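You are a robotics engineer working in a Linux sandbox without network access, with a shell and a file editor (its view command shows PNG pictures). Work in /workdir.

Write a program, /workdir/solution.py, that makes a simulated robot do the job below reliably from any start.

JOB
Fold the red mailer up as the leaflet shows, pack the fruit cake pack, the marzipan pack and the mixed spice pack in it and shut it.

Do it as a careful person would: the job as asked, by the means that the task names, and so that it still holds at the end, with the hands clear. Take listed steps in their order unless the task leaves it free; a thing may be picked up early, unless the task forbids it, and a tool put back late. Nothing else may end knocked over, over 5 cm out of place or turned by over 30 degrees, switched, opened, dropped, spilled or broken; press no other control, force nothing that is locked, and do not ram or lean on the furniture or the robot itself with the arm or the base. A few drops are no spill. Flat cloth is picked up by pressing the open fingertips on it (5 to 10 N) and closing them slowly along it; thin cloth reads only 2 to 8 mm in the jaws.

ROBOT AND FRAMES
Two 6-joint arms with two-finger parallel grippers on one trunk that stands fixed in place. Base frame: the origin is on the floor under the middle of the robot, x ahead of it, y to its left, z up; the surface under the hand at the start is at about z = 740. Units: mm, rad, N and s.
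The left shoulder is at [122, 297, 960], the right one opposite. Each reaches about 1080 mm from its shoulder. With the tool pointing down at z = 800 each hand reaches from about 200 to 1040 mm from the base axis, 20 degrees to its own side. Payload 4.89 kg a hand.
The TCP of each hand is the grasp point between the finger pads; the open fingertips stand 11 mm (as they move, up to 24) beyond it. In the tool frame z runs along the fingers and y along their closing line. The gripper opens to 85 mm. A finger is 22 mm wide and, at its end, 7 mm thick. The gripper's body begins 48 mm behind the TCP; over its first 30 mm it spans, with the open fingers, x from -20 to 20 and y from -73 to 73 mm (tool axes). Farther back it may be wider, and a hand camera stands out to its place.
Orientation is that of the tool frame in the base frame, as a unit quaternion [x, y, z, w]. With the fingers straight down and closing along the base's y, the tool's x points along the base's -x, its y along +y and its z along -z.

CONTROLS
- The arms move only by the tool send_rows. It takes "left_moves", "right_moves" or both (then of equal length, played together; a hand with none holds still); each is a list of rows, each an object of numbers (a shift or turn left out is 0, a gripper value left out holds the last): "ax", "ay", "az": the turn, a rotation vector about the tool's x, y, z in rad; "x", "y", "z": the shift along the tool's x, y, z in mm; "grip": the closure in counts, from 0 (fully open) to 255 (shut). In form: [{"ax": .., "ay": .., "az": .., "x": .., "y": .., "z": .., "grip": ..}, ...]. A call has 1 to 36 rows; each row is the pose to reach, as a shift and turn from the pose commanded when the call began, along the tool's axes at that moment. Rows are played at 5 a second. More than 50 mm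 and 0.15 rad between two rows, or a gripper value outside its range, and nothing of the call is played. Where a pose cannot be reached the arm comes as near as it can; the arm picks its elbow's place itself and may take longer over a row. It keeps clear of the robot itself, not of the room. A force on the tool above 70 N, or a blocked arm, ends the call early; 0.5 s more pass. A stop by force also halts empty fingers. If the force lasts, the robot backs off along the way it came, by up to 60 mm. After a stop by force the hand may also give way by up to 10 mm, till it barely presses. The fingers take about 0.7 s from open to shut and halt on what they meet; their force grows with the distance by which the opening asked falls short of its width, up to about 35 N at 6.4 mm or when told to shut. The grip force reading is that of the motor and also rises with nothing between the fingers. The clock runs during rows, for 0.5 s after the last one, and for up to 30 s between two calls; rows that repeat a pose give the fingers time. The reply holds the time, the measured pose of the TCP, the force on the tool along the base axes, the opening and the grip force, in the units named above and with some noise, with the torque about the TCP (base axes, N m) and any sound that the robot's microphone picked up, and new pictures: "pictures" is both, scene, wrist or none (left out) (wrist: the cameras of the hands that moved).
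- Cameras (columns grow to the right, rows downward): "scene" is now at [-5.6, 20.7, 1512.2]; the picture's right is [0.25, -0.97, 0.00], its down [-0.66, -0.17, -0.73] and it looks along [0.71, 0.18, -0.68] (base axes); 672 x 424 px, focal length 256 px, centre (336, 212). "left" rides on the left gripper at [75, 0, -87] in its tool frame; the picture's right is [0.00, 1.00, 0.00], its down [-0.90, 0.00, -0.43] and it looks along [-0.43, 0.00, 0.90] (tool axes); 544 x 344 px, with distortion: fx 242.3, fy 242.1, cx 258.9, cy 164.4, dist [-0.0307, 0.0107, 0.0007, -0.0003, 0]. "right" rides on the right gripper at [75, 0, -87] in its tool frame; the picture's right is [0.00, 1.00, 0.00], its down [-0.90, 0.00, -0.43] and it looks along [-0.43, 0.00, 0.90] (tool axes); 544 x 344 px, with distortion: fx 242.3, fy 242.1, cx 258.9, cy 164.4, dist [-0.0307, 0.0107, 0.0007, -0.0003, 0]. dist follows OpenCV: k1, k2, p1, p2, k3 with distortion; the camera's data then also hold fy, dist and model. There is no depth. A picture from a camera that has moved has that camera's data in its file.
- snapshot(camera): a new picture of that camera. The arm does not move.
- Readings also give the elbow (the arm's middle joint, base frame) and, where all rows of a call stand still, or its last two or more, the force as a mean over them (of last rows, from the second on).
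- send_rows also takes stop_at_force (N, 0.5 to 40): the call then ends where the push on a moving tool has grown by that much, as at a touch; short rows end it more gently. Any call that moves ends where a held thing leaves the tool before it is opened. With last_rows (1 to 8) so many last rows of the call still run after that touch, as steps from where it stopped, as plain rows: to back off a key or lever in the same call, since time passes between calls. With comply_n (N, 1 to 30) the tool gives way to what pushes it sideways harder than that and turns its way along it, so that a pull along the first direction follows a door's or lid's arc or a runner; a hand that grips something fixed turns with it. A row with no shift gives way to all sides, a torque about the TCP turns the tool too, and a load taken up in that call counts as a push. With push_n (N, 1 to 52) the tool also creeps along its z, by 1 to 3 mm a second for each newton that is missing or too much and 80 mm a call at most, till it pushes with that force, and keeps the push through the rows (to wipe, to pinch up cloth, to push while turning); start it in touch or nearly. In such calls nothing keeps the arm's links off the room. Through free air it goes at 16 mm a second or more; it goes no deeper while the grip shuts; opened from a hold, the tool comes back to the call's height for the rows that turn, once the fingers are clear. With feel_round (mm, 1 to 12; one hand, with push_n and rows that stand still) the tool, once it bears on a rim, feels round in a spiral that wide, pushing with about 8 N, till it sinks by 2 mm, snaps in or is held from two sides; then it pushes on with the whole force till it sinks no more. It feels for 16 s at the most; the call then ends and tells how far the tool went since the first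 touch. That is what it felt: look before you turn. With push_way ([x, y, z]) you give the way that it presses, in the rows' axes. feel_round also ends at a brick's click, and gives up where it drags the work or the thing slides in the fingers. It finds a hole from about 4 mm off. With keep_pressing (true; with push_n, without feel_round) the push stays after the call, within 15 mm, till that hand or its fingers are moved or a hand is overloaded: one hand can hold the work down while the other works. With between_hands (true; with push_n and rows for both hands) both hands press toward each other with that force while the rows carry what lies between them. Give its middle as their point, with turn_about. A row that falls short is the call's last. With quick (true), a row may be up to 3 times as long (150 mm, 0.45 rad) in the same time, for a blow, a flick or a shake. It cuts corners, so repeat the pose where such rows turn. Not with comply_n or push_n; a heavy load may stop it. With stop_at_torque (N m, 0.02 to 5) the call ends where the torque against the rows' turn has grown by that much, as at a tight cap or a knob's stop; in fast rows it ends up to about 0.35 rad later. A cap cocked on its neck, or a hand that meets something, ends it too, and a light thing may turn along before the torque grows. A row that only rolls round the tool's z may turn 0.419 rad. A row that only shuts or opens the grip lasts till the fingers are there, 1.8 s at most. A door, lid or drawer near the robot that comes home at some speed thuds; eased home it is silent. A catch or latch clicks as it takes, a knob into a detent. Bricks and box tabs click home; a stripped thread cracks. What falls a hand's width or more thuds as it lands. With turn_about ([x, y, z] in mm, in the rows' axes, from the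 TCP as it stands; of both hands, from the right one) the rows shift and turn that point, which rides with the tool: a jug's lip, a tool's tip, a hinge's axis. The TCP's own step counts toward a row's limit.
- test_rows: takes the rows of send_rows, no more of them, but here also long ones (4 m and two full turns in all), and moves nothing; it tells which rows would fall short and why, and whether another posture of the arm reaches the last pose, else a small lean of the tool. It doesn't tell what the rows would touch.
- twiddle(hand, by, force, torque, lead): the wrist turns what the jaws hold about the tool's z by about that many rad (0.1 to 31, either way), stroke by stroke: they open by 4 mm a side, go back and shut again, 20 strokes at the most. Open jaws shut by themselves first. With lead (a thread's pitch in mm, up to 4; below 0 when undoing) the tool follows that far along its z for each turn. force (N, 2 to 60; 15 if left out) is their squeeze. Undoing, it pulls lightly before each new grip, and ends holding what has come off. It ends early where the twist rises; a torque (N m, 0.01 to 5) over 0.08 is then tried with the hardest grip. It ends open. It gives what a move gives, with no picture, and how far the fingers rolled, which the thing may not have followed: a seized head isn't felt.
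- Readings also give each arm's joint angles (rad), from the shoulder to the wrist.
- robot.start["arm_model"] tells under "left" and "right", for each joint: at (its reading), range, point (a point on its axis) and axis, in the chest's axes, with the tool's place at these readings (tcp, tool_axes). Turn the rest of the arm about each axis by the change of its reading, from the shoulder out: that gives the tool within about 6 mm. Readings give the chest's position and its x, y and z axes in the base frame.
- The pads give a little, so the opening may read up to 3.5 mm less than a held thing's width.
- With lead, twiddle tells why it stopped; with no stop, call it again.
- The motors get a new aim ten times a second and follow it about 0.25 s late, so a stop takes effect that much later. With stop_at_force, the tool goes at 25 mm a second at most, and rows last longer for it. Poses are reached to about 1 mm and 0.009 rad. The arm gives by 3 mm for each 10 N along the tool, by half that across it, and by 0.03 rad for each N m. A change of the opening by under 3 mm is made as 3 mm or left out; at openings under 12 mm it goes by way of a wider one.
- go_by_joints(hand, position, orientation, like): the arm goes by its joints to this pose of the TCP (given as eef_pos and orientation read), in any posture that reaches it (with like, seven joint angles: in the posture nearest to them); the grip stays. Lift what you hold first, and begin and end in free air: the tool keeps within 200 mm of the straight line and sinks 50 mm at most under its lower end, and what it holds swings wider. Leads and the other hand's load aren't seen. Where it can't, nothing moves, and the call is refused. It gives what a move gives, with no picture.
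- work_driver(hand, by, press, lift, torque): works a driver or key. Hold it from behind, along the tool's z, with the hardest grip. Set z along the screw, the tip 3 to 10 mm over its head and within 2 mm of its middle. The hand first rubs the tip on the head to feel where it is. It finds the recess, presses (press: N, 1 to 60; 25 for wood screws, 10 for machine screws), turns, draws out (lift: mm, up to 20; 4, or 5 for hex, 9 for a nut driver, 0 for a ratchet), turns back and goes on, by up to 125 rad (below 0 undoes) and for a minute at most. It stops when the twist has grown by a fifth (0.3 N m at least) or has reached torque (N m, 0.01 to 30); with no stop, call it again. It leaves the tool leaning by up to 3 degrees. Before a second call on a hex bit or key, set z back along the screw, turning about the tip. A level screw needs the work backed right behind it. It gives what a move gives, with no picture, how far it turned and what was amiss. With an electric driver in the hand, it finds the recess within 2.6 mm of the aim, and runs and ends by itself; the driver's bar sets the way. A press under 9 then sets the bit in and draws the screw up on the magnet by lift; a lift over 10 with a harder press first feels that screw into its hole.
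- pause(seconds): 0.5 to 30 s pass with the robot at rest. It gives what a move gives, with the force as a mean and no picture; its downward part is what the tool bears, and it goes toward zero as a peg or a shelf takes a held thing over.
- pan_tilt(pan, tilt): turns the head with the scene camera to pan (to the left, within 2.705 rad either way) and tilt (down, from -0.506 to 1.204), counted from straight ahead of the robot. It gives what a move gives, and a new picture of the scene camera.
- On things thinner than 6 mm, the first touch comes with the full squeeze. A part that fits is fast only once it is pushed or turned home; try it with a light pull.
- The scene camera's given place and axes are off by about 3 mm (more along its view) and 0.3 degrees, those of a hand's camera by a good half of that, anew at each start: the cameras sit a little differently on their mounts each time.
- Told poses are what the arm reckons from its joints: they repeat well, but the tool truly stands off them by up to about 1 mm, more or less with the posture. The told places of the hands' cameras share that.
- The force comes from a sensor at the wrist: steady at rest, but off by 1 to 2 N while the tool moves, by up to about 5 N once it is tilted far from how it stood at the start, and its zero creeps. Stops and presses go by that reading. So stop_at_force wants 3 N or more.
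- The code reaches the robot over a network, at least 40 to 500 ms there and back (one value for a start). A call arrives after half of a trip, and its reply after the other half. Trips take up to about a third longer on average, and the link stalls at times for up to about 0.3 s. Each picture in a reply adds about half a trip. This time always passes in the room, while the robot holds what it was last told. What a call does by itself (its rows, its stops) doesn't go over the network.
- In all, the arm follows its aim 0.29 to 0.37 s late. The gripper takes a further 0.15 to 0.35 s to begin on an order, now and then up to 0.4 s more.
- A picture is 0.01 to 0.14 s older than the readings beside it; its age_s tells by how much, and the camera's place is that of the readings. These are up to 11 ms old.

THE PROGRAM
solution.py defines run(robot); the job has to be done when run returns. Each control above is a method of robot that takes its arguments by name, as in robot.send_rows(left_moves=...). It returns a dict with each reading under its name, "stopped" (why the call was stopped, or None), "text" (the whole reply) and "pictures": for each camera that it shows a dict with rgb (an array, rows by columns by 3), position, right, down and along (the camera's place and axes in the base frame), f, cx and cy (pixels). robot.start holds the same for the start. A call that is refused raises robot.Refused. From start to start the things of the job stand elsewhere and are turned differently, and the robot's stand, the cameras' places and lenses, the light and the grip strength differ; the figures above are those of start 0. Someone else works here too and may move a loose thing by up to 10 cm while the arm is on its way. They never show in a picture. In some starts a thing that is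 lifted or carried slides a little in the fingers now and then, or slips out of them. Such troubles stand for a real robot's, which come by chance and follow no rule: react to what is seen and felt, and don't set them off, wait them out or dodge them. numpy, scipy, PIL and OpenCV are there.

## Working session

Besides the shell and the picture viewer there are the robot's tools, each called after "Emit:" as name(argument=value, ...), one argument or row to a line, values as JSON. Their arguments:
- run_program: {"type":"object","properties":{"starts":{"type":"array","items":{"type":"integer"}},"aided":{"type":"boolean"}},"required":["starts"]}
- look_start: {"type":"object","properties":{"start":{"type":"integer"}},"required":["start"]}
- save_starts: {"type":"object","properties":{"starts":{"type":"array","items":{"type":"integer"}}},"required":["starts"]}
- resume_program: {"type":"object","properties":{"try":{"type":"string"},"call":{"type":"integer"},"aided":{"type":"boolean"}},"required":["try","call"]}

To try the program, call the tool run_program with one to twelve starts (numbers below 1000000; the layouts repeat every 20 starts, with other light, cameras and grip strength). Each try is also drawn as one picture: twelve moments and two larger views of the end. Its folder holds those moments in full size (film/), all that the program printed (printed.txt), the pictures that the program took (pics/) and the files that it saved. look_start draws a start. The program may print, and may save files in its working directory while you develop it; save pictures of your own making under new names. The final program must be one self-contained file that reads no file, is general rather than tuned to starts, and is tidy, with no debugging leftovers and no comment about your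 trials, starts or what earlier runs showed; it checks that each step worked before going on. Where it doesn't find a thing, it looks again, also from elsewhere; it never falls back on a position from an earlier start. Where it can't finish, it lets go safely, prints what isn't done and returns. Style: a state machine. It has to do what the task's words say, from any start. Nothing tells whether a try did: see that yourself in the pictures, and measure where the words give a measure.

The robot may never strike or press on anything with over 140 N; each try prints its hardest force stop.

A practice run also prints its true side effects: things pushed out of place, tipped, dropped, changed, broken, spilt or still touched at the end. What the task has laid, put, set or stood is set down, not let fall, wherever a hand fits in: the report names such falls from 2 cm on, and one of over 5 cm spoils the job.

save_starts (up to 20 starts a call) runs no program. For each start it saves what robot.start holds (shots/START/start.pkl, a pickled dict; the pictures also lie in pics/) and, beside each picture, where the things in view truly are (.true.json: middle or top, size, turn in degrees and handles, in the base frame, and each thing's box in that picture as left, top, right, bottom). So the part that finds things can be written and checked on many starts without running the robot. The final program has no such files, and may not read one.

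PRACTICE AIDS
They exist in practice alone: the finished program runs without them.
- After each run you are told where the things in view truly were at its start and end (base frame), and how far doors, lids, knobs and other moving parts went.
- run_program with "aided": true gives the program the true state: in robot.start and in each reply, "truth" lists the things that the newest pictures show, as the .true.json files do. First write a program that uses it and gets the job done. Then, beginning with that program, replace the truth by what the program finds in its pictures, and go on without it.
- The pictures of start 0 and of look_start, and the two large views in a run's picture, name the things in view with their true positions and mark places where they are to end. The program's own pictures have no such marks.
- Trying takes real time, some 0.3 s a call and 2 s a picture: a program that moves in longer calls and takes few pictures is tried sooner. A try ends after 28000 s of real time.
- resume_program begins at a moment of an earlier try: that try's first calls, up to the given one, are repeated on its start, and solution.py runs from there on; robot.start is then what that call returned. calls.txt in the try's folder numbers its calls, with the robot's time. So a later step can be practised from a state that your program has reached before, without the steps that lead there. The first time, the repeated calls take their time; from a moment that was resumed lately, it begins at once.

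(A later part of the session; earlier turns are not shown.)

```bash
cd /workdir; cat src/a_rig.py src/b_model.py
```

```text
import re

import cv2
import numpy as np
from scipy.spatial.transform import Rotation

HANDS = ("left", "right")
UP = np.array([0.0, 0.0, 1.0])
TIP = 23.5      # the shut fingertips stand this far beyond the TCP
FACE = 11.0     # half the width of a finger
BACK = 7.0      # thickness of a fingertip
SHUT, OPEN = 255.0, 0.0


class Trouble(Exception):
    """A step did not work and cannot be put right."""


def vec(*parts):
    return np.array(parts, float)


def unit(v):
    v = np.asarray(v, float)
    return v / np.linalg.norm(v)


def wrap(angle, period=360.0):
    return (angle + period / 2) % period - period / 2


def heading(angle):
    return vec(np.cos(np.radians(angle)), np.sin(np.radians(angle)), 0.0)


def bearing(v):
    return float(np.degrees(np.arctan2(v[1], v[0])))


def turn(axis, angle):
    x, y, z = unit(axis)
    cross = np.array([[0.0, -z, y], [z, 0.0, -x], [-y, x, 0.0]])
    return np.eye(3) + np.sin(np.radians(angle)) * cross + (1.0 - np.cos(np.radians(angle))) * cross @ cross


def turn_between(first, second):
    return Rotation.from_matrix(first.T @ second).as_rotvec()


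def tool(camera, lean=None, tilt=0.0):
    """Tool axes: fingers down with the camera towards `camera`, then tilted so that the wrist goes towards `lean`."""
    x = unit([camera[0], camera[1], 0.0])
    axes = np.column_stack([x, np.cross(-UP, x), -UP])
    return axes if lean is None else turn(np.cross(UP, lean), tilt) @ axes


def other(hand):
    return "right" if hand == "left" else "left"


def side_of(hand):
    return 1.0 if hand == "right" else -1.0


def counts(width):
    return float(np.clip(255.0 * (1.0 - width / 85.0), OPEN, SHUT))


class Pose:
    """Where the shut fingertips are to be, the tool's axes and, if it is to change, the grip."""

    def __init__(self, tip, axes, grip=None):
        self.tip, self.axes, self.grip = np.array(tip, float), axes, grip

    @property
    def tcp(self):
        return self.tip - TIP * self.axes[:, 2]

    def moved(self, shift):
        return Pose(self.tip + shift, self.axes, self.grip)

    def backed(self, distance):
        return self.moved(-distance * self.axes[:, 2])

    def gripping(self, grip):
        return Pose(self.tip, self.axes, grip)

    def turned(self, point, axis, angle):
        rotation = turn(axis, angle)
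        return Pose(point + rotation @ (self.tip - point), rotation @ self.axes, self.grip)

    def towards(self, goal, share):
        swing = Rotation.from_rotvec(turn_between(self.axes, goal.axes) * share).as_matrix()
        return Pose(self.tip + (goal.tip - self.tip) * share, self.axes @ swing, goal.grip)


class Arm:
    """Joint model of one arm, used to tell what it can reach."""

    def __init__(self, model, chest):
        joints = [i for i, (low, high) in enumerate(model["range"]) if high > low]
        self.joints = joints
        self.zero = np.array(model["at"])[joints]
        self.limits = np.array(model["range"])[joints]
        self.points = np.array(model["point"])[joints] + chest
        self.spins = np.array([unit(model["axis"][i]) for i in joints])
        self.tcp = np.array(model["tcp"]) + chest
        self.axes = Rotation.from_matrix(np.array(model["tool_axes"]).T).as_matrix()
        self.foot = self.points[0] * vec(1, 1, 0)

    def forward(self, angles):
        rotation, shift, points, spins = np.eye(3), np.zeros(3), [], []
        steps = Rotation.from_rotvec(self.spins * (angles - self.zero)[:, None]).as_matrix()
        for point, spin, step in zip(self.points, self.spins, steps):
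            points.append(rotation @ point + shift)
            spins.append(rotation @ spin)
            shift = shift + rotation @ (point - step @ point)
            rotation = rotation @ step
        return rotation @ self.tcp + shift, rotation @ self.axes, np.array(points), np.array(spins)

    def solve(self, pose):
        """Joint angles for a pose, or None if there are none."""
        angles = self.zero.copy()
        limits = self.limits.copy()
        limits[-1] = (-9.0, 9.0)
        for _ in range(40):
            tcp, axes, points, spins = self.forward(angles)
            error = np.r_[pose.tcp - tcp, 300 * Rotation.from_matrix(pose.axes @ axes.T).as_rotvec()]
            if np.linalg.norm(error) < 0.3:
                angles[-1] = wrap(angles[-1], 2 * np.pi)
                return angles
            jacobian = np.vstack([np.cross(spins, tcp - points).T, 300 * spins.T])
            step = jacobian.T @ np.linalg.solve(jacobian @ jacobian.T + 25 * np.eye(6), error)
            angles = np.clip(angles + step * min(1.0, 0.4 / np.abs(step).max()), *limits.T)
        return None

    def reaches(self, pose, bend=0.3):
        angles = self.solve(pose)
        return angles is not None and angles[2] > bend and abs(angles[-1]) < self.limits[-1, 1] - 0.12


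class Rig:
    """Moves the hands through poses given in the base frame."""

    def __init__(self, robot):
        self.robot = robot
        self.reply = robot.start
        chest = np.array(robot.start["chest position"], float)
        self.arm = {hand: Arm(robot.start["arm_model"][hand], chest) for hand in HANDS}
        self.aim = {hand: self.measured(hand) for hand in HANDS}

    def measured(self, hand):
        axes = Rotation.from_quat(self.reply[hand + "_orientation"]).as_matrix()
        return Pose(np.array(self.reply[hand + "_eef_pos"]) + TIP * axes[:, 2], axes)

    def force(self, hand):
        return np.array(self.reply[hand + "_ft_force"], float)

    def width(self, hand):
        return float(self.reply[hand + "_gripper_width"])

    def trim(self, hand):
        """Corrects the record of the commanded pose of a hand that is at rest in free air."""
        aim, now = self.aim[hand], self.measured(hand)
        self.aim[hand] = Pose(now.tip if np.linalg.norm(now.tip - aim.tip) > 1.5 else aim.tip,
                              now.axes if np.linalg.norm(turn_between(aim.axes, now.axes)) > 0.007 else aim.axes)

    def _row(self, hand, pose):
        start = self.aim[hand]
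        values = np.r_[start.axes.T @ (pose.tcp - start.tcp), turn_between(start.axes, pose.axes)]
        row = {name: float(value) for name, value in zip(("x", "y", "z", "ax", "ay", "az"), values)}
        if pose.grip is not None:
            row["grip"] = pose.grip
        return row

    def _rows(self, paths, step, swing):
        rows = []
        now = {hand: self.aim[hand] for hand in paths}
        for index in range(max(len(path) for path in paths.values())):
            goal = {hand: path[min(index, len(path) - 1)] for hand, path in paths.items()}
            count = max(max(np.linalg.norm(goal[hand].tip - now[hand].tip) / step,
                            np.linalg.norm(turn_between(now[hand].axes, goal[hand].axes)) / swing)
                        for hand in paths)
            count = max(1, int(np.ceil(count - 1e-6)))
            rows += [{hand: now[hand].towards(goal[hand], k / count) for hand in paths} for k in range(1, count + 1)]
            now = goal
        return rows

    def play(self, paths, step=45.0, swing=0.14, dwell=0, pictures=None, loose=False, **options):
        """Plays a list of poses for each hand. Tells whether the end was reached without a stop.

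        With `loose`, card is expected to come and go between the fingers, and the move goes on after that.
        """
        rows = self._rows(paths, step, swing)
        rows += rows[-1:] * dwell
        while rows:
            count = 0
            while count < min(36, len(rows)) and all(
                    np.linalg.norm(turn_between(self.aim[hand].axes, rows[count][hand].axes)) < 2.8 for hand in paths):
                count += 1
            part, rows = rows[:count], rows[count:]
            call = {hand + "_moves": [self._row(hand, row[hand]) for row in part] for hand in paths}
            if pictures and not rows:
                call["pictures"] = pictures
            self.reply = self.robot.send_rows(**call, **options)
            if self.reply["stopped"] or "out of reach" in self.reply["text"]:
                self.aim = {hand: self.measured(hand) for hand in HANDS}
                slip = re.search(r"stopped in row (\d+).*held thing left", self.reply["text"])
                if not (loose and slip):
                    return False
                rows = part[max(0, int(slip[1]) - 2):] + rows
                continue
            for hand in paths:
                last = part[-1][hand]
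                self.aim[hand] = Pose(self.measured(hand).tip if "push_n" in options else last.tip, last.axes)
        return True

    def push(self, hand, way, force, *poses, **options):
        """Goes through the poses, or stands still, while pushing that way with that force."""
        way = (self.aim[hand].axes.T @ way).tolist()
        return self.move(hand, *(poses or [self.aim[hand]]), push_n=force, push_way=way, **options)

    def move(self, hand, *poses, **options):
        return self.play({hand: poses}, **options)

    def reach(self, hand, *poses, **options):
        """Goes through poses that end in free air."""
        arrived = self.move(hand, *poses, **options)
        self.trim(hand)
        return arrived

    def route(self, hand, goal, height):
        """Poses that lead over that height to the goal, rolling the way that the wrist allows."""
        arm, now = self.arm[hand], self.aim[hand]
        first, last = (pose.moved(UP * max(0.0, height - pose.tip[2])) for pose in (now, goal))
        path = [first.gripping(goal.grip), last, goal]
        ends = [arm.solve(pose) for pose in (first, last)]
        if all(angles is not None for angles in ends) and abs(ends[0][-1] - ends[1][-1]) > 2.0:
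            path.insert(1, Pose((first.tip + last.tip) / 2, arm.forward(np.mean(ends, axis=0))[1]))
        return path

    def wait(self, seconds):
        self.reply = self.robot.pause(seconds=seconds)


def mirrored(outline):
    return outline + [(-u, v) for u, v in outline[::-1]]


def blank_panels():
    """The flat mailer: for each panel its parent, a point on its crease, the crease's axis and its outline.

    u runs along the front wall to the right, v from the middle of the base towards the lid.
    """
    panels = {
        "base": (None, (0, 0), (1, 0), mirrored([(93.4, -58.9), (93.4, 58.9)])),
        "front wall": ("base", (0, -58.9), (-1, 0), mirrored([(90, -116.2), (90, -58.9)])),
        "back wall": ("base", (0, 58.9), (1, 0), mirrored([(90, 58.9), (90, 117)])),
        "lid": ("back wall", (0, 117), (1, 0), mirrored([(82, 117), (82, 231.6)])),
        "tuck flap": ("lid", (0, 231.6), (1, 0), mirrored([(76, 231.6), (76, 268), (71, 279), (60, 283.5)])),
    }
    right_half = {
        "front ear": ("front wall", [(90, -62), (143.5, -62), (143.5, -98.5), (119, -112), (90, -114.2)]),
        "back ear": ("back wall", [(90, 62), (143.5, 62), (143.5, 99), (119, 112.5), (90, 115)]),
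        "outer wall": ("base", [(93.4, -60), (151.5, -60), (151.5, 60), (93.4, 60)]),
        "wall top": ("outer wall", [(151.5, -56), (158.2, -56), (158.2, 56), (151.5, 56)]),
        "inner wall": ("wall top", [(158.2, -55.7), (212.7, -53), (212.7, 53), (158.2, 55.7)]),
        "lid wing": ("lid", [(82, 120), (94, 124), (108, 136), (120, 152), (129.5, 168), (129.5, 208), (82, 225)]),
    }
    for side, sign in (("right ", 1), ("left ", -1)):
        for name, (parent, outline) in right_half.items():
            panels[side + name] = (side + parent if parent in right_half else parent,
                                   (sign * outline[0][0], 0), (0, -sign), [(sign * u, v) for u, v in outline])
    return panels


PANELS = blank_panels()
CARD = 3.0
HALF_LENGTH, HALF_WIDTH, WALL_HEIGHT = 93.4, 58.9, 58.1


class Mailer:
    """The mailer's place on the table and how far each crease is folded, in degrees."""

    def __init__(self, centre, yaw, folds=None):
        self.centre, self.yaw = np.array(centre, float), yaw
        self.folds = dict.fromkeys(PANELS, 0.0) | (folds or {})
        self.axes = turn(UP, yaw)

    def placed(self, centre, yaw):
        return Mailer(centre, yaw, self.folds)

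    def folded(self, folds):
        return Mailer(self.centre, self.yaw, self.folds | folds)

    def at(self, u, v, height=0.0):
        return self.centre + self.axes @ vec(u, v, height)

    def way(self, u, v):
        return self.axes @ unit([u, v, 0.0])

    def frame(self, name):
        """Rotation and shift that take a panel from the flat blank to its place."""
        parent, point, axis, _ = PANELS[name]
        if parent is None:
            return self.axes, self.centre + UP * CARD / 2
        rotation, shift = self.frame(parent)
        point, fold = vec(*point, 0.0), turn([*axis, 0.0], self.folds[name])
        return rotation @ fold, shift + rotation @ (point - fold @ point)

    def point(self, name, u, v):
        rotation, shift = self.frame(name)
        return shift + rotation @ vec(u, v, 0.0)

    def outline(self, name):
        rotation, shift = self.frame(name)
        return np.array(PANELS[name][3]) @ rotation[:, :2].T + shift

    def touching(self, name, u, v, axes, gap=0.0):
        """Pose in which the shut fingertips touch the outside of a panel at that point of the blank."""
        outside = -self.frame(name)[0][:, 2]
        reach = FACE * abs(axes[:, 0] @ outside) + BACK * abs(axes[:, 1] @ outside)
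        return Pose(self.point(name, u, v) + outside * (CARD / 2 + reach + gap), axes)


CAKE, MARZIPAN, SPICE = "fruit cake pack", "marzipan pack", "mixed spice pack"
PACK_SIZES = {CAKE: (96.0, 44.0, 30.0), MARZIPAN: (72.0, 34.0, 18.0), SPICE: (56.0, 36.0, 20.0)}


class Pack:
    """A pack, with the middle of its underside and the bearing of its length."""

    def __init__(self, name, foot, yaw):
        self.name, self.foot, self.yaw = name, np.array(foot, float), yaw
        self.size = PACK_SIZES[name]
        self.radius = np.hypot(*self.size[:2]) / 2

    def corners(self):
        signs = np.array([(u, v, w) for w in (0, 1) for u, v in ((1, 1), (1, -1), (-1, -1), (-1, 1))])
        return self.foot + (signs * self.size * vec(0.5, 0.5, 1.0)) @ turn(UP, self.yaw).T
```

```bash
cd /workdir; cat src/d_fold.py src/e_pack.py dev/dbg.py dev/e26.py dev/mk.sh
```

```text
FRONT_FACING = -79.0    # the mailer's yaw at which both arms get at it alike


def own_side(hand):
    return heading(FRONT_FACING) * side_of(hand)


def leaning(way, tilt):
    """Tool axes that lean out that way, with the camera on the upper side."""
    return tool(-way, way, tilt)


def arc(length, out, angle):
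    return length * (out * np.cos(np.radians(angle)) + UP * np.sin(np.radians(angle)))


class Folder:
    """The moves that fold the mailer."""

    def ready(self, hand):
        home = unit((self.rig.arm[hand].foot - self.box.centre) * vec(1, 1, 0))
        for share in np.linspace(0.0, 1.0, 6):
            out = unit(own_side(hand) * (1 - share) + home * share)
            pose = Pose(self.box.centre + out * 210 + UP * 220, leaning(out, 40), SHUT)
            if self.rig.arm[hand].reaches(pose, 0.6):
                break
        return pose

    def stand_back(self, *hands):
        self.rig.play({hand: self.rig.route(hand, self.ready(hand), self.box.centre[2] + 200) for hand in hands})

    def holding(self, hand, box, u, v, tilt=40.0):
        for swing in (0, 15, 30):
            out = turn(UP, -swing * side_of(hand)) @ own_side(hand)
            pose = Pose(box.at(u, v, CARD + FACE * np.sin(np.radians(tilt))), leaning(out, tilt), SHUT)
            if self.rig.arm[hand].reaches(pose, 0.5):
                return pose
        return None

    def hold(self, hand, pose, force, steeper=0.0):
        """Presses the base of the mailer to the table, coming in more steeply and leaning over once it presses."""
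        rig, edge, axis = self.rig, pose.tip - FACE * pose.axes[:, 0], pose.axes[:, 1]
        first = pose.turned(edge, axis, -steeper)
        rig.reach(hand, first.backed(130).moved(UP * 20), first.moved(UP * 20), first.moved(UP * 4))
        rig.push(hand, -UP, force, keep_pressing=not steeper, dwell=1)
        if steeper:
            now = rig.aim[hand]
            edge = now.tip - FACE * now.axes[:, 0]
            rig.push(hand, -UP, force, *[now.turned(edge, axis, angle) for angle in np.linspace(0, steeper, 9)[1:]],
                     keep_pressing=True, dwell=1)

    def let_go(self, hand):
        self.rig.reach(hand, self.rig.aim[hand].moved(UP * 35), step=20)
        self.rig.reach(hand, self.rig.aim[hand].backed(130))

    def upright(self, hand, point, out):
        """Fingers straight down with a flat side towards a flap's edge, the camera outwards if the wrist allows it."""
        for camera in (out, -out):
            if self.rig.arm[hand].reaches(Pose(point, tool(camera))):
                return tool(camera)
        return None

    def prise(self, hand, hinge, out, length, axes, force):
        """Lifts a flat flap by the friction on its edge until its crease takes a set, and comes down before the edge."""
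        rig = self.rig
        start = Pose(hinge + out * (length + FACE + 6), axes, SHUT)
        rig.reach(hand, *rig.route(hand, start.moved(UP * 15), hinge[2] + 120), start.moved(UP * 3))
        rig.push(hand, -UP, 5, dwell=3)

        start = rig.aim[hand].moved(UP * 0.6)
        rig.move(hand, start)
        rig.push(hand, -out, force, dwell=8)

        for low, high in ((0, 12), (12, 32), (32, 54)):
            now = rig.aim[hand].moved(-arc(length, out, low))
            rig.push(hand, -arc(1.0, out, low * 1.4), force,
                     *[now.moved(arc(length, out, angle)) for angle in np.linspace(low, high, 7)[1:]])
            pass
        rig.reach(hand, Pose((*start.tip[:2], rig.aim[hand].tip[2]), axes).moved(out * 8), start.moved(UP * 12 + out * 8))

    def wall_worker(self, box, v):
        return "right" if box.way(0, v) @ own_side("right") > 0 else "left"

    def fold_front_wall(self):
        rig, box = self.rig, self.box
        hand = self.wall_worker(box, -1)
        out = box.way(0, -1)
        side = box.way(1, 0) @ own_side(hand)
        sign = 1.0 if side > 0 else -1.0
        axes = self.upright(hand, box.at(0, -135), out)
        self.hold(other(hand), self.holding(other(hand), box, -22 * sign, 30, 45), 35)
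        self.prise(hand, box.at(-22 * sign, -HALF_WIDTH), out, 57.3, axes, 16)
        self.note("set")
        hinge = box.at(40 * side, -HALF_WIDTH)
        line = [(66, 3), (54, 3), (47, 14), (38, 24), (20, 34), (0, 38)]
        path = [Pose(hinge + out * (ahead + FACE) + UP * height, axes) for ahead, height in line]
        bend = [box.folded({"front wall": angle}).point("front wall", 40 * side, -HALF_WIDTH - 44) for angle in (105, 122, 140, 158)]
        path += [Pose(point + out * (FACE + 1) + UP, axes) for point in bend]
        rig.move(hand, *path, step=15)
        rig.wait(4.0)
        self.note("over")
        rig.move(hand, *path[-2:-7:-1], path[-6].moved(out * 15 + UP * 60))
        self.let_go(other(hand))

    def carry(self, hand, centre, yaw):
        """Takes the mailer by its front wall and sets it down elsewhere, turned. The fingers stay shut on the wall."""
        rig, box = self.rig, self.box
        turning = wrap(yaw - box.yaw)
        stages = [box.placed(centre, box.yaw + turning * k / 8) for k in range(9)]

        def pinch(stage, sign, tilt=0.0, lift=0.0):
            pose = Pose(stage.at(0, -HALF_WIDTH, 18), tool(stage.way(sign, 0)))
            return pose.turned(stage.at(0, -HALF_WIDTH), stage.way(1, 0), tilt).moved(UP * lift)

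        for sign in (1, -1):
            path = ([pinch(box, sign), pinch(box, sign, 0, 1), pinch(stages[0], sign, 0, 1)]
                    + [pinch(stage, sign, 24, 9) for stage in stages] + [pinch(stages[-1], sign, 8, 3), pinch(stages[-1], sign)])
            rolls = [rig.arm[hand].solve(pose) for pose in path]
            if all(rig.arm[hand].reaches(pose) for pose in path) and np.abs(np.diff(np.array(rolls)[:, -1])).max() < 2:
                break
        else:
            return False
        above = path[0].moved(box.way(0, -1) * 4).gripping(counts(45))
        rig.reach(hand, *rig.route(hand, above.moved(UP * 70), box.centre[2] + 240))
        rig.move(hand, above.moved(UP * 20), path[0])
        rig.move(hand, path[0].gripping(SHUT), dwell=4)
        rig.move(hand, *path[1:4], step=25, swing=0.11)
        rig.move(hand, *path[4:], step=25, swing=0.11)
        self.box = stages[-1]
        return True

    def leave_front_wall(self, hand):
        rig = self.rig
        away = rig.aim[hand].moved(self.box.way(0, -1) * 4).gripping(counts(40))
        rig.move(hand, rig.aim[hand].gripping(counts(40)), away, away, away.moved(UP * 80), loose=True)

    def crease_back_wall(self, hand):
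        """Pins the back wall while the other hand, which has the front wall, lifts the base against it."""
        rig, box, lifter = self.rig, self.box, other(hand)
        out, across = box.way(0, 1), box.way(1, 0)
        front, back = (box.at(0, v, CARD / 2) for v in (-HALF_WIDTH, HALF_WIDTH))
        pin = Pose(box.at(0, 104, CARD + FACE * np.sin(np.radians(50))), tool(out, out, 50), SHUT)
        rig.reach(hand, *rig.route(hand, pin.backed(130).moved(UP * 20), box.centre[2] + 150))
        self.hold(hand, pin, 30)
        start = rig.aim[lifter]
        path = [start.turned(front, across, angle * 0.65).turned(back, across, -angle) for angle in range(0, 85, 7)]
        self.fine(lifter, path, step=20)
        rig.wait(4.0)
        self.note("lifted")
        rig.move(lifter, *path[-2:6:-1], step=25)
        self.let_go(hand)
        rig.reach(hand, rig.aim[hand].moved(out * 110))
        rig.move(lifter, *path[6::-1], step=25)
        self.note("set down")
        self.leave_front_wall(lifter)

    def fold_back_wall(self, hand):
        """Presses the back wall over from behind, beginning at the lid."""
        rig, box = self.rig, self.box
        out = box.way(0, 1)
        self.hold(other(hand), self.holding(other(hand), box, 0, -3, 31), 35)
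        axes = tool(out, out, 50)
        path = [box.folded({"back wall": angle, "lid": 0.0}).touching("back wall", 0, HALF_WIDTH + radius, axes)
                for angle, radius in BACK_PATH]
        rig.reach(hand, Pose(box.at(0, 290, 70), axes))
        self.fine(hand, path, step=12)
        rig.wait(4.0)
        self.note("over")
        rig.reach(hand, *path[-2:-6:-1], path[-5].moved(out * 45), path[-5].moved(out * 150 + UP * 40), step=25)
        self.let_go(other(hand))

    def fold_ear(self, hand, end):
        """Folds an ear well past square, so that it springs back to square."""
        rig, box, side = self.rig, self.box, side_of(hand)
        ear, wall, sign = f"{hand} {end} ear", f"{end} wall", 1.0 if end == "back" else -1.0
        rest = box.folds[wall]
        path = []
        for angle, wall_angle, tilt, swing in EAR_PATH:
            axes = leaning(turn(UP, -swing * side * (end == "back")) @ box.way(side, 0), tilt)
            bent = box.folded({ear: angle, wall: rest + wall_angle})
            path.append(bent.touching(ear, side * 131, sign * (HALF_WIDTH + 22), axes))
        outside = path[0].moved(box.way(0, sign) * 34 - box.way(side, 0) * 6)
        rig.reach(hand, outside.moved(box.way(side, 0) * 60 + UP * 70), outside.moved(box.way(side, 0) * 25), outside)
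        self.fine(hand, path, step=15)
        rig.wait(4.0)
        rig.move(hand, *path[-2:2:-1], path[3].moved(box.way(side, 0) * 50 + UP * 20), step=25)

    def raise_side(self, hand):
        """Stands an outer wall up against the ears."""
        rig, box, side = self.rig, self.box, side_of(hand)
        out, hinge = box.way(side, 0), box.at(side * HALF_LENGTH, 0)
        self.prise(hand, hinge + out * WALL_HEIGHT, out, 61.2, tool(-out), 11)
        self.note("set")
        self.raise_side2(hand)

    def raise_side2(self, hand):
        rig, box, side = self.rig, self.box, side_of(hand)
        out, hinge = box.way(side, 0), box.at(side * HALF_LENGTH, 0, CARD / 2)
        axes = leaning(out, 45)
        path = [Pose(hinge + out * ahead + UP * 8, axes) for ahead in (140, 89)]
        path += [Pose(hinge + arc(82, out, angle) - axes[:, 0] * FACE, axes) for angle in range(24, 106, 9)]
        rig.reach(hand, path[0])
        self.fine(hand, path[1:], step=9)
        rig.wait(2.0)
        rig.move(hand, *path[-2:-6:-1], path[-5].moved(out * 35), path[-5].moved(out * 70 + UP * 60), step=25)

    def square_walls(self, hand):
        """Bears on both ears of one side and draws them together, which stands the front and back walls up."""
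        rig, box, side = self.rig, self.box, side_of(hand)
        pose = Pose(box.at(side * 88, 0, 66 - draw_back(80)), tool(box.way(-side, 0)), counts(80))
        rig.reach(hand, *rig.route(hand, pose.moved(UP * 25), box.centre[2] + 200))
        for openings in ((66, 52, 38, 26), (70, 60, 50, 44)):
            rig.reach(hand, pose.moved(UP * 4), pose, dwell=2, loose=True)
            self.note("above")
            rig.push(hand, -UP, 10, dwell=2)
            for opening in openings:
                rig.push(hand, -UP, 18, rig.aim[hand].gripping(counts(opening)), dwell=2, keep_pressing=opening == 44, loose=True)
                self.note(f"drawn {rig.width(hand)} {rig.measured(hand).tip[2]:.1f}")
            if opening != 44:
                rig.reach(hand, rig.aim[hand].moved(UP * 22), loose=True)

    def straddle(self, hand, inner, outer, height):
        """Pose, leaning to the front, with the pads that far from the middle and their low corners that high."""
        box, opening = self.box, outer - inner
        axes = tool(box.way(0, -1), box.way(0, -1), 40)
        corner = box.at(side_of(hand) * (inner + outer) / 2, 20, height)
        return Pose(corner - FACE * axes[:, 0] + axes[:, 2] * draw_back(opening), axes, counts(opening))

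    def roll_side(self, hand):
        """Rolls an inner wall over the ears with one finger while the other comes down outside the outer wall."""
        rig, box = self.rig, self.box
        path = [self.straddle(hand, *stage) for stage in ROLL_PATH]
        rig.reach(hand, *rig.route(hand, path[0], box.centre[2] + 170))
        rig.move(hand, *path[1:4], step=12)
        self.note("up")
        self.fine(hand, path[4:], step=5, loose=True)
        pinch = self.straddle(hand, 86.5, 93.5, 18)
        self.note("rolled")
        rig.move(hand, pinch.gripping(SHUT), dwell=7, loose=True)
        self.note(f"pinched {rig.width(hand)}")
        rig.move(hand, *[pinch.gripping(counts(14))] * 2, pinch, dwell=3, loose=True)
        self.note(f"eased {rig.width(hand)} {rig.reply[hand + '_finger_force']}")
        rig.push(hand, -UP, 48, dwell=6)
        self.note(f"pressed {rig.width(hand)} {rig.measured(hand).tip[2]:.1f}")
        rig.push(hand, -UP, 15, rig.aim[hand].gripping(SHUT), keep_pressing=True, dwell=3)

    def release(self, hand, opening):
        rig = self.rig
        rig.move(hand, rig.aim[hand].moved(UP * 2).gripping(counts(opening)), dwell=3, loose=True)
        rig.reach(hand, rig.measured(hand).backed(30).moved(UP * 70), loose=True)


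BACK_PATH = ((26, 180), (48, 172), (62, 150), (74, 105), (86, 60), (98, 46), (112, 46), (126, 46), (140, 46), (153, 46))
ROLL_PATH = ((180, 240, 86), (135, 195, 96), (100, 160, 102), (86, 146, 100), (70, 130, 90), (58, 118, 77), (52, 112, 63),
             (53, 110, 50), (57, 103, 39), (64, 98, 29), (72, 97, 22), (78, 96, 19))
EAR_PATH = ((0, 0, 45, 0), (25, 5, 45, 0), (50, 8, 45, 0), (75, 8, 42, 5), (100, 4, 38, 10), (120, -3, 34, 15),
            (140, -7, 30, 20), (158, -9, 28, 22))


class Grasp:
    """A way to hold a pack: where the camera points seen from its length, the tilt towards the camera, the height."""

    def __init__(self, camera, tilt, height):
        self.camera, self.tilt, self.height = camera, tilt, height

    def span(self, pack):
        return pack.size[1] if self.camera % 180 == 0 else pack.size[0]

    def pose(self, pack):
        """The pose in which the fingertips, which draw back as they open, stand beside the pack."""
        camera = heading(pack.yaw + self.camera)
        axes = tool(camera, camera, self.tilt)
        height = self.height + FACE * abs(np.sin(np.radians(self.tilt)))
        tips = pack.foot + UP * height - camera * np.tan(np.radians(self.tilt)) * (pack.size[2] - height) / 2
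        return Pose(tips + axes[:, 2] * draw_back(self.span(pack)), axes)


def draw_back(width):
    """How far the fingertips stand behind their shut place at this opening."""
    return 57.2 - np.sqrt(57.5 ** 2 - (width / 2 - 5.5) ** 2)


class Packer:
    """The moves that handle the packs."""

    def take(self, hand, pack, grasp):
        rig, pose, span = self.rig, grasp.pose(pack), grasp.span(pack)
        pose = pose.gripping(counts(span + 30))
        rig.move(hand, *rig.route(hand, pose.moved(UP * 60), pack.foot[2] + 150), pose.moved(UP * 25))
        rig.move(hand, pose, step=15)
        rig.move(hand, pose.gripping(counts(span - 3.5)), dwell=4)
        self.note(f"took {rig.width(hand)}")

    def put(self, hand, pack, grasp, height):
        rig, pose, span = self.rig, grasp.pose(pack), grasp.span(pack)
        rig.move(hand, *rig.route(hand, pose.moved(UP * 12), pose.tip[2] + height), step=30)
        rig.move(hand, pose.moved(UP * 0.5), step=6)
        rig.move(hand, pose.gripping(counts(span + 7)), dwell=3)
        rig.move(hand, pose.moved(UP * 90))


class Dev(Folder,Packer):
    def __init__(s,robot):
        s.rig=Rig(robot); s.robot=robot; s.box=Mailer((0,0,740),0); s.packs={}; s.see(); np.set_printoptions(precision=1,suppress=True)
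    def truth(s): return {t['name']:t for t in s.rig.reply['truth']}
    def see(s):
        T=s.truth()
        if 'red mailer' in T:
            m=T['red mailer']; s.box=s.box.placed(vec(*m['centre'][:2],740),m['yaw'])
        s.box=s.box.folded({k[11:]:t['now'] for k,t in T.items() if 'now' in t and 'mailer' in k})
        for n in PACK_SIZES:
            if n in T: s.packs[n]=Pack(n,vec(*T[n]['centre'])-UP*PACK_SIZES[n][2]/2,T[n]['yaw'])
    def park(s,name,x,y):
        for k in range(2):
            p=s.packs[name]
            g=min((Grasp(c,0,5) for c in(0,180)),key=lambda g:np.cos(np.radians(p.yaw+g.camera)))
            s.rig.move('left',*s.rig.route('left',g.pose(p).moved(UP*(150-60*k)),900)); s.see()
        p=s.packs[name]; s.take('left',p,g); s.put('left',Pack(name,(x,y,740),180-g.camera),g,35); s.see()
    def note(s,tag):
        if type(s.robot).__name__=='Sim': return s.robot.note(tag)
        r=s.rig.reply; T=s.truth(); m=T.get('red mailer',{})
        an=' '.join(f"{k[11:].replace('left ','L').replace('right ','R').replace(' wall','').replace('wall ','').replace(' ','').replace('ontear','e').replace('ackear','e')}={t['now']:.0f}" for k,t in sorted(T.items()) if abs(t.get('now',0)-s.last.get(k,0))>1.5 and 'now' in t and not s.last.update({k:t['now']}))
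        ex=[l[:110] for l in r['text'].split('\n') if not l.startswith(('left_','right_','chest','head','time_s','left joints','right joints','stops so'))]
        pl=f"{[round(x) for x in m.get('centre',[])]} {m.get('yaw')} {m.get('tilt') or ''}"; pl,s.pl=('' if pl==getattr(s,'pl','') else pl),pl
        print(f"[{tag}] {r['time_s']:.0f}",pl,an,'F',s.rig.force('left').round().astype(int),s.rig.force('right').round().astype(int),ex or '')
    FINE=False; last={}
    def fine(s,hand,path,**kw):
        if not s.FINE: return s.rig.move(hand,*path,**kw)
        for i,p in enumerate(path): s.rig.move(hand,p,**kw); s.note(f'.{i}')
def run(robot):
    j=Dev(robot); rig=j.rig; j.see(); j.note('free')
    j.square_walls('left'); j.see()
    j.roll_side('right'); j.note('x')
    rig.reach('left',rig.aim['left'].moved(UP*80)); j.see(); j.note('rel')
    j.roll_side('left'); j.note('x'); j.release('left',50); j.release('right',50)
    j.stand_back('left','right'); j.note('x')
    rig.play({h:[rig.aim[h]] for h in HANDS},pictures='both')
#!/bin/bash
# mk.sh file... : solution.py = sources + dev hooks + the given dev files
cd /workdir; cat src/*.py dev/dbg.py "$@" > solution.py
```

```bash
cd /workdir
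cat runs/042_start9/printed.txt | cut -c1-220; echo ------; cat runs/041_start9/printed.txt | cut -c1-220 | tail -70; ls runs/041_start9 runs/041_start9/film
```

```text
[free] 334 [693, 160, 741] -79.0  Lbe=93 Lfre=94 Linner=21 Louter=50 Rbe=91 Rfre=91 Rinner=22 Router=52 F [-1  2 -1] [-1  2  1] 
[above] 338  back=63 front=64 lid=-26 F [-1  0  1] [-1  2  1] 
[drawn 75.2 770.7] 346  back=91 front=92 lid=-39 F [-2  0 18] [-1  3  2] 
[drawn 88.0 765.9] 352 [694, 160, 741] -79.0  back=87 front=89 lid=-41 F [ 0  0 16] [-1  3  2] 
[drawn 88.0 765.6] 358   F [ 0  1 18] [-1  2  2] 
[drawn 88.0 765.5] 364   F [ 0  1 17] [-1  3  2] 
[above] 370  back=64 front=68 lid=-27 F [0 0 0] [-1  3  1] 
[drawn 85.8 767.8] 377  back=88 front=92 lid=-38 F [-1  0 16] [-1  3  1] 
[drawn 88.0 766.5] 383  lid=-39 F [-1  0 18] [-1  3  1] 
[drawn 88.0 766.5] 390   F [-1  0 18] [-1  3  2] 
[drawn 88.0 766.4] 396   F [-1  0 18] [-1  3  1] 
[up] 402  Rinner=27 Router=88 Rtop=4 F [-2  0 18] [0 1 1] 
[rolled] 408 [694, 161, 741] -79.0  Rinner=135 Router=90 Rtop=24 F [-2  0 18] [-2  3 12] 
[pinched 10.9] 411 [694, 160, 741] -79.0  Rinner=125 Rtop=51 F [-6  0 19] [0 0 5] 
[eased 10.2 8.7] 414  Rinner=123 Rtop=55 F [-2  0 16] [-1  3  3] 
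[pressed 9.3 754.1] 416 [694, 161, 741] -79.0  Rinner=110 Rtop=70 F [-2  0 17] [-6 -6 45] 
[x] 418   F [-5  0 20] [-2 -2 13] 
[rel] 419 [695, 161, 742] -79.0   F [ 0  0 -1] [-2  2  8] ['stopped in row 2 (left hand): the held thing left the tool; the commanded pose is now the measured one']
[up] 426  Linner=24 Louter=89 Ltop=3 F [-1  2 -1] [ 1  2 14] 
[rolled] 433 [694, 161, 742] -79.0  Lbe=90 Lfre=90 Linner=103 Ltop=66 F [-2  0 -1] [-3  1 15] 
[pinched 9.3] 435  Linner=114 F [ 0  2 -1] [ 1  2 15] 
[eased 9.3 3.7] 437   F [-1  3 -1] [ 0  1 14] 
[pressed 9.3 756.1] 439  Linner=112 Ltop=68 F [-1  2 -1] [-1  1 15] ['stopped in row 4 (left hand): the held thing left the tool; the commanded pose is now the measured one']
[x] 440 [694, 161, 741] -79.0   F [ 0  3 14] [-4 -1 16] 
[x] 453 [681, 134, 741] -74.0  Linner=66 Louter=50 Ltop=38 Rbe=83 Rfre=85 Rinner=72 Router=53 Rtop=38 F [-1  1  0] [-1  2  1] 
------
[0] 112 [690, 160, 742] 165.0  front=86 Rfre=-19 F [0 2 0] [0 2 2] 
[lifted] 143 [676, 109, 800] 166.0 83 back=83 front=36 Lfre=-19 F [ 4  1 -1] [-5  3 30] 
[set down] 151 [690, 159, 741] 165.0  back=38 front=90 F [0 0 4] [-1  3  2] 
[creased] 153 [690, 159, 742] 165.0  front=77 F [0 0 0] [-1  3  2] 
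[over] 173 [691, 160, 741] 165.0  back=140 Lbe=-12 lid=-53 Rbe=-12 F [-6  2 33] [ -6 -10  14] 
[back] 186 [691, 160, 742] 165.0  back=74 lid=-27 Rbe=-1 F [0 1 0] [-1  2  1] 
True
[moved] 208 [691, 159, 741] -79.0  Lbe=-1 F [-1  1 -1] [-1  2  2] 
[ears] 269 [692, 160, 741] -79.0  back=63 front=64 Lbe=93 Lfre=94 Rbe=91 Rfre=91 F [-1  2 -1] [-4  2 25] 
[set] 284 [693, 159, 741] -79.0  Linner=20 F [0 0 0] [-5  0 25] 
[set] 318 [693, 160, 741] -79.0  Louter=50 Rinner=21 F [-6  4 27] [0 0 1] 
[x] 332 [694, 160, 741] -79.0  Router=53 F [-5  3 26] [0 2 1] 
[free] 334 [693, 160, 741] -79.0   F [-1  2 -1] [-1  2  1] 
[ear held] 342 [695, 158, 742] -79.0  Lbe=90 F [0 0 0] [-1  2  2] 
[ear pulled] 345 [697, 158, 742] -77.0  back=92 Louter=47 F [-5  2 20] [-1  2  2] 
[front squared] 352 [700, 158, 742] -76.0  front=92 F [-1  3 13] [-4 -1  2] 
[tapped] 353  front=78 F [-1  3 14] [0 2 2] 
[up] 358 [699, 158, 742] -77.0  Rinner=26 Router=90 Rtop=3 F [-1  2 13] [0 1 2] 
[pinched 18.9] 364 [699, 157, 741] -77.0  Lbe=88 Rinner=124 Rtop=39 F [-1  3 15] [-4  7 13] 
[eased 13.1 12.1] 368 [699, 158, 742] -77.0  Rtop=49 F [-2  4 15] [ 0 -4  2] 
[pressed 11.5 756.7] 370 [699, 158, 741] -76.0  Rinner=122 Rtop=55 F [ 1  4 13] [-4 -9 44] 
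[x] 372  Rtop=58 F [-2  4 14] [ 1 -8 14] 
[rel] 375 [696, 161, 742] -75.0  Lbe=91 Rinner=119 Rtop=60 F [-1  1 -1] [2 3 9] 
[up] 380 [697, 161, 742] -75.0  Linner=32 Louter=85 Ltop=6 F [-2  2 -1] [ 2  2 17] 
[pinched 9.3] 388 [696, 161, 741] -76.0  Lfre=90 Linner=111 Louter=90 Ltop=69 Rinner=117 Rtop=62 F [-3  0  2] [ 0  2 14] 
[eased 9.3 3.8] 391 [697, 161, 742] -76.0   F [-1  1 -2] [ 1  2 13] 
[pressed 9.6 751.4] 393 [696, 161, 741] -76.0  Linner=96 Ltop=85 F [-5  2 44] [ 2  5 15] ['heard: click, click']
[x] 395  Linner=94 Ltop=87 Rinner=115 Rtop=65 F [-1  2 16] [ 0  3 13] 
[x] 406 [816, 15, 984] -169.0 82 front=88 Ltop=85 Rinner=120 Rtop=59 F [-1  2 -1] [0 2 1] 
runs/041_start9:
calls.txt
film
film.png
pics
printed.txt
solution.py

runs/041_start9/film:
00_106s.png
01_118s.png
02_143s.png
03_159s.png
04_178s.png
05_203s.png
06_242s.png
07_269s.png
08_299s.png
09_334s.png
10_393s.png
11_407s.png
```

```bash
cd /workdir; cat runs/040_start9/printed.txt | cut -c1-220 | tail -50; echo -----; cat runs/039_start9/printed.txt | cut -c1-220 | tail -40; cat dev/e25.py; sed -n '/def hold_by_ear/,/def straddle/p' runs/041_start9/solution.py
```

```text
[free] 325 [695, 162, 741] -77.0  back=74 front=86 Lbe=94 Lfre=94 Linner=20 Louter=49 lid=-17 Rfre=92 Rinner=21 Router=51 F [ 0  2 -1] [0 0 0] 
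[ear held] 333 [694, 160, 741] -77.0  Lbe=90 Rbe=92 F [0 0 0] [0 0 0] 
[ear pulled] 336 [696, 160, 741] -76.0  back=92 F [-5  2 18] [0 0 0] 
[up] 340 [696, 160, 742] -76.0  lid=-31 Router=90 Rtop=2 F [-3  2 14] [ 0 -2  3] 
[pinched 15.4] 348 [696, 160, 741] -76.0  lid=-22 Rbe=90 Rinner=129 Rtop=40 F [-2  2 15] [-1  3  7] 
[eased 13.1 12.6] 351 [696, 159, 742] -76.0  Rinner=126 Rtop=47 F [-2  2 15] [ 1 -1  1] 
[pressed 11.2 754.7] 353 [696, 160, 741] -76.0  Rfre=90 Rinner=108 Rtop=70 F [ 1  3 14] [-4 -7 44] 
[x] 355  Rinner=111 F [-1  3 12] [-2 -6 16] 
[rel] 358 [694, 162, 742] -75.0  Louter=41 F [-1  1 -1] [0 2 7] 
[up] 362 [695, 161, 742] -76.0  Linner=25 Louter=87 F [-2  2 -1] [-5 -2 13] 
[pinched 9.6] 371 [693, 163, 742] -75.0  Lfre=90 Linner=114 Louter=90 F [-2  3 -2] [ 0  2 15] 
[eased 9.6 3.8] 374 [693, 163, 742] -76.0  Linner=116 F [-2  2 -1] [-1  1 15] 
[pressed 9.6 751.0] 376 [693, 163, 741] -76.0  Linner=86 F [-3  4 42] [-1  2 14] ['heard: click, click']
[x] 378   F [-1  5 16] [-2  1 17] 
[x] 389 [693, 162, 741] -76.0  Rinner=108 F [-1  2  0] [0 2 1] 
-----
[0] 403 [695, 159, 741] -78.0  back=92 front=86 Lbe=90 Lfre=94 Linner=20 Louter=48 Ltop=2 lid=-22 Rfre=90 Rinner=87 Router=89 Rtop=70 F [ 0  1 13] [0 0 0] 
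['stopped', 'text', 'time_s', 'chest position', 'chest axes', 'head pan, tilt', 'truth', 'pictures', 'arm_model']
[low w30.4 u82.6 h24.6] 408   F [ 0  0 14] [-1  2  2] 
[shut w9.6 u89.6 h25.5] 410 [695, 160, 742] -78.0  Rinner=110 F [ 0  3 14] [ 0 -5  1] 
[h18 w9.3 u90.2 h24.4] 412 [695, 160, 741] -78.0   F [ 0  2 14] [-2  2 11] 
[h12 w9.3 u90.2 h24.4] 413   F [ 1  2 12] [-4 -1 21] 
[h8 w9.3 u90.1 h24.2] 414   F [ 2  2 12] [-4 -2 28] 
[h4 w9.6 u90.0 h21.4] 415   F [ 1  2 13] [-4 -1 31] 
[h0 w9.6 u90.1 h18.0] 417  Rinner=109 F [ 2  2 13] [-3  0 30] 
[h-3 w9.6 u90.0 h16.3] 418  Rinner=101 Rtop=80 F [ 2  2 12] [-4 -1 34] 
[h-6 w9.6 u89.9 h16.0] 419   F [ 2  2 12] [-4 -2 38] ['heard: click, click']
[h-9 w9.6 u90.0 h15.0] 420  Rinner=98 Rtop=82 F [ 2  2 12] [-4 -2 44] 
[eased w13.1 u90.1 h15.4] 422  front=88 F [-1  2 13] [0 2 4] 
[shut w9.6 u90.1 h15.4] 424   F [ 0  2 13] [-2  0  4] 
[relaxed w9.6 u90.3 h16.2] 425 [695, 160, 742] -78.0   F [-1  3 14] [0 2 0] 
[open w40.3 u89.9 h17.5] 427 [695, 160, 741] -78.0   F [ 0  2 13] [-1  1  2] 
def run(robot):
    j=Dev(robot); rig=j.rig; W=vec(690,160,740)
    j.box=j.box.placed(W,165); j.stand_back('left'); j.see(); j.note('0')
    j.carry('left',W,165); j.see(); j.crease_back_wall('right'); j.see(); j.note('creased')
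    if j.box.folds['back wall']<30: return
    j.fold_back_wall('right'); j.see(); j.stand_back('right'); j.see(); j.note('back')
    if j.box.folds['back wall']<70: return
    print(j.carry('left',W,FRONT_FACING)); j.leave_front_wall('left'); j.see(); j.stand_back('left','right'); j.see(); j.note('moved')
    j.hold('left',j.holding('left',j.box,-22,-3),20)
    j.fold_ear('right','back'); j.see(); j.fold_ear('right','front'); j.let_go('left')
    j.hold('right',j.holding('right',j.box,22,-3,35),25); j.see()
    j.fold_ear('left','back'); j.fold_ear('left','front'); j.see(); j.note('ears')
    j.raise_side('left'); j.let_go('right'); j.see()
    j.hold('left',j.holding('left',j.box,-22,-3,35),25)
    j.raise_side('right'); j.note('x'); j.see()
    j.let_go('left'); j.see(); j.note('free')
    j.hold_by_ear('left'); j.pull_ear('left'); j.see(); j.tap_front_wall('right'); j.see(); j.note('tapped')
    j.roll_side('right'); j.note('x')
    j.release('left',28); j.see(); j.note('rel')
    j.roll_side('left'); j.note('x'); j.release('left',36); j.release('right',36)
    j.stand_back('left','right'); j.note('x')
    rig.play({h:[rig.aim[h]] for h in HANDS},pictures='both')
    def hold_by_ear(self, hand):
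        """Takes a back ear, pulls the back wall upright by it and presses the mailer to the table."""
        rig, box, side = self.rig, self.box, side_of(hand)
        grip = box.point(f"{hand} back ear", side * 124, HALF_WIDTH + 24)
        pose = Pose(grip, tool(box.way(0, -1)), counts(28))
        rig.reach(hand, *rig.route(hand, pose.moved(UP * 70), box.centre[2] + 200))
        rig.move(hand, pose, step=20)
        rig.move(hand, pose.gripping(SHUT), dwell=3)
        self.note("ear held")

    def pull_ear(self, hand):
        rig, box = self.rig, self.box
        hinge = box.at(0, HALF_WIDTH, CARD / 2)
        rig.move(hand, rig.aim[hand].turned(hinge, box.way(1, 0), 92 - box.folds["back wall"]), swing=0.07)
        rig.push(hand, -UP, 14, keep_pressing=True, dwell=1)
        self.note("ear pulled")

    def straddle(self, hand, inner, outer, height):
```

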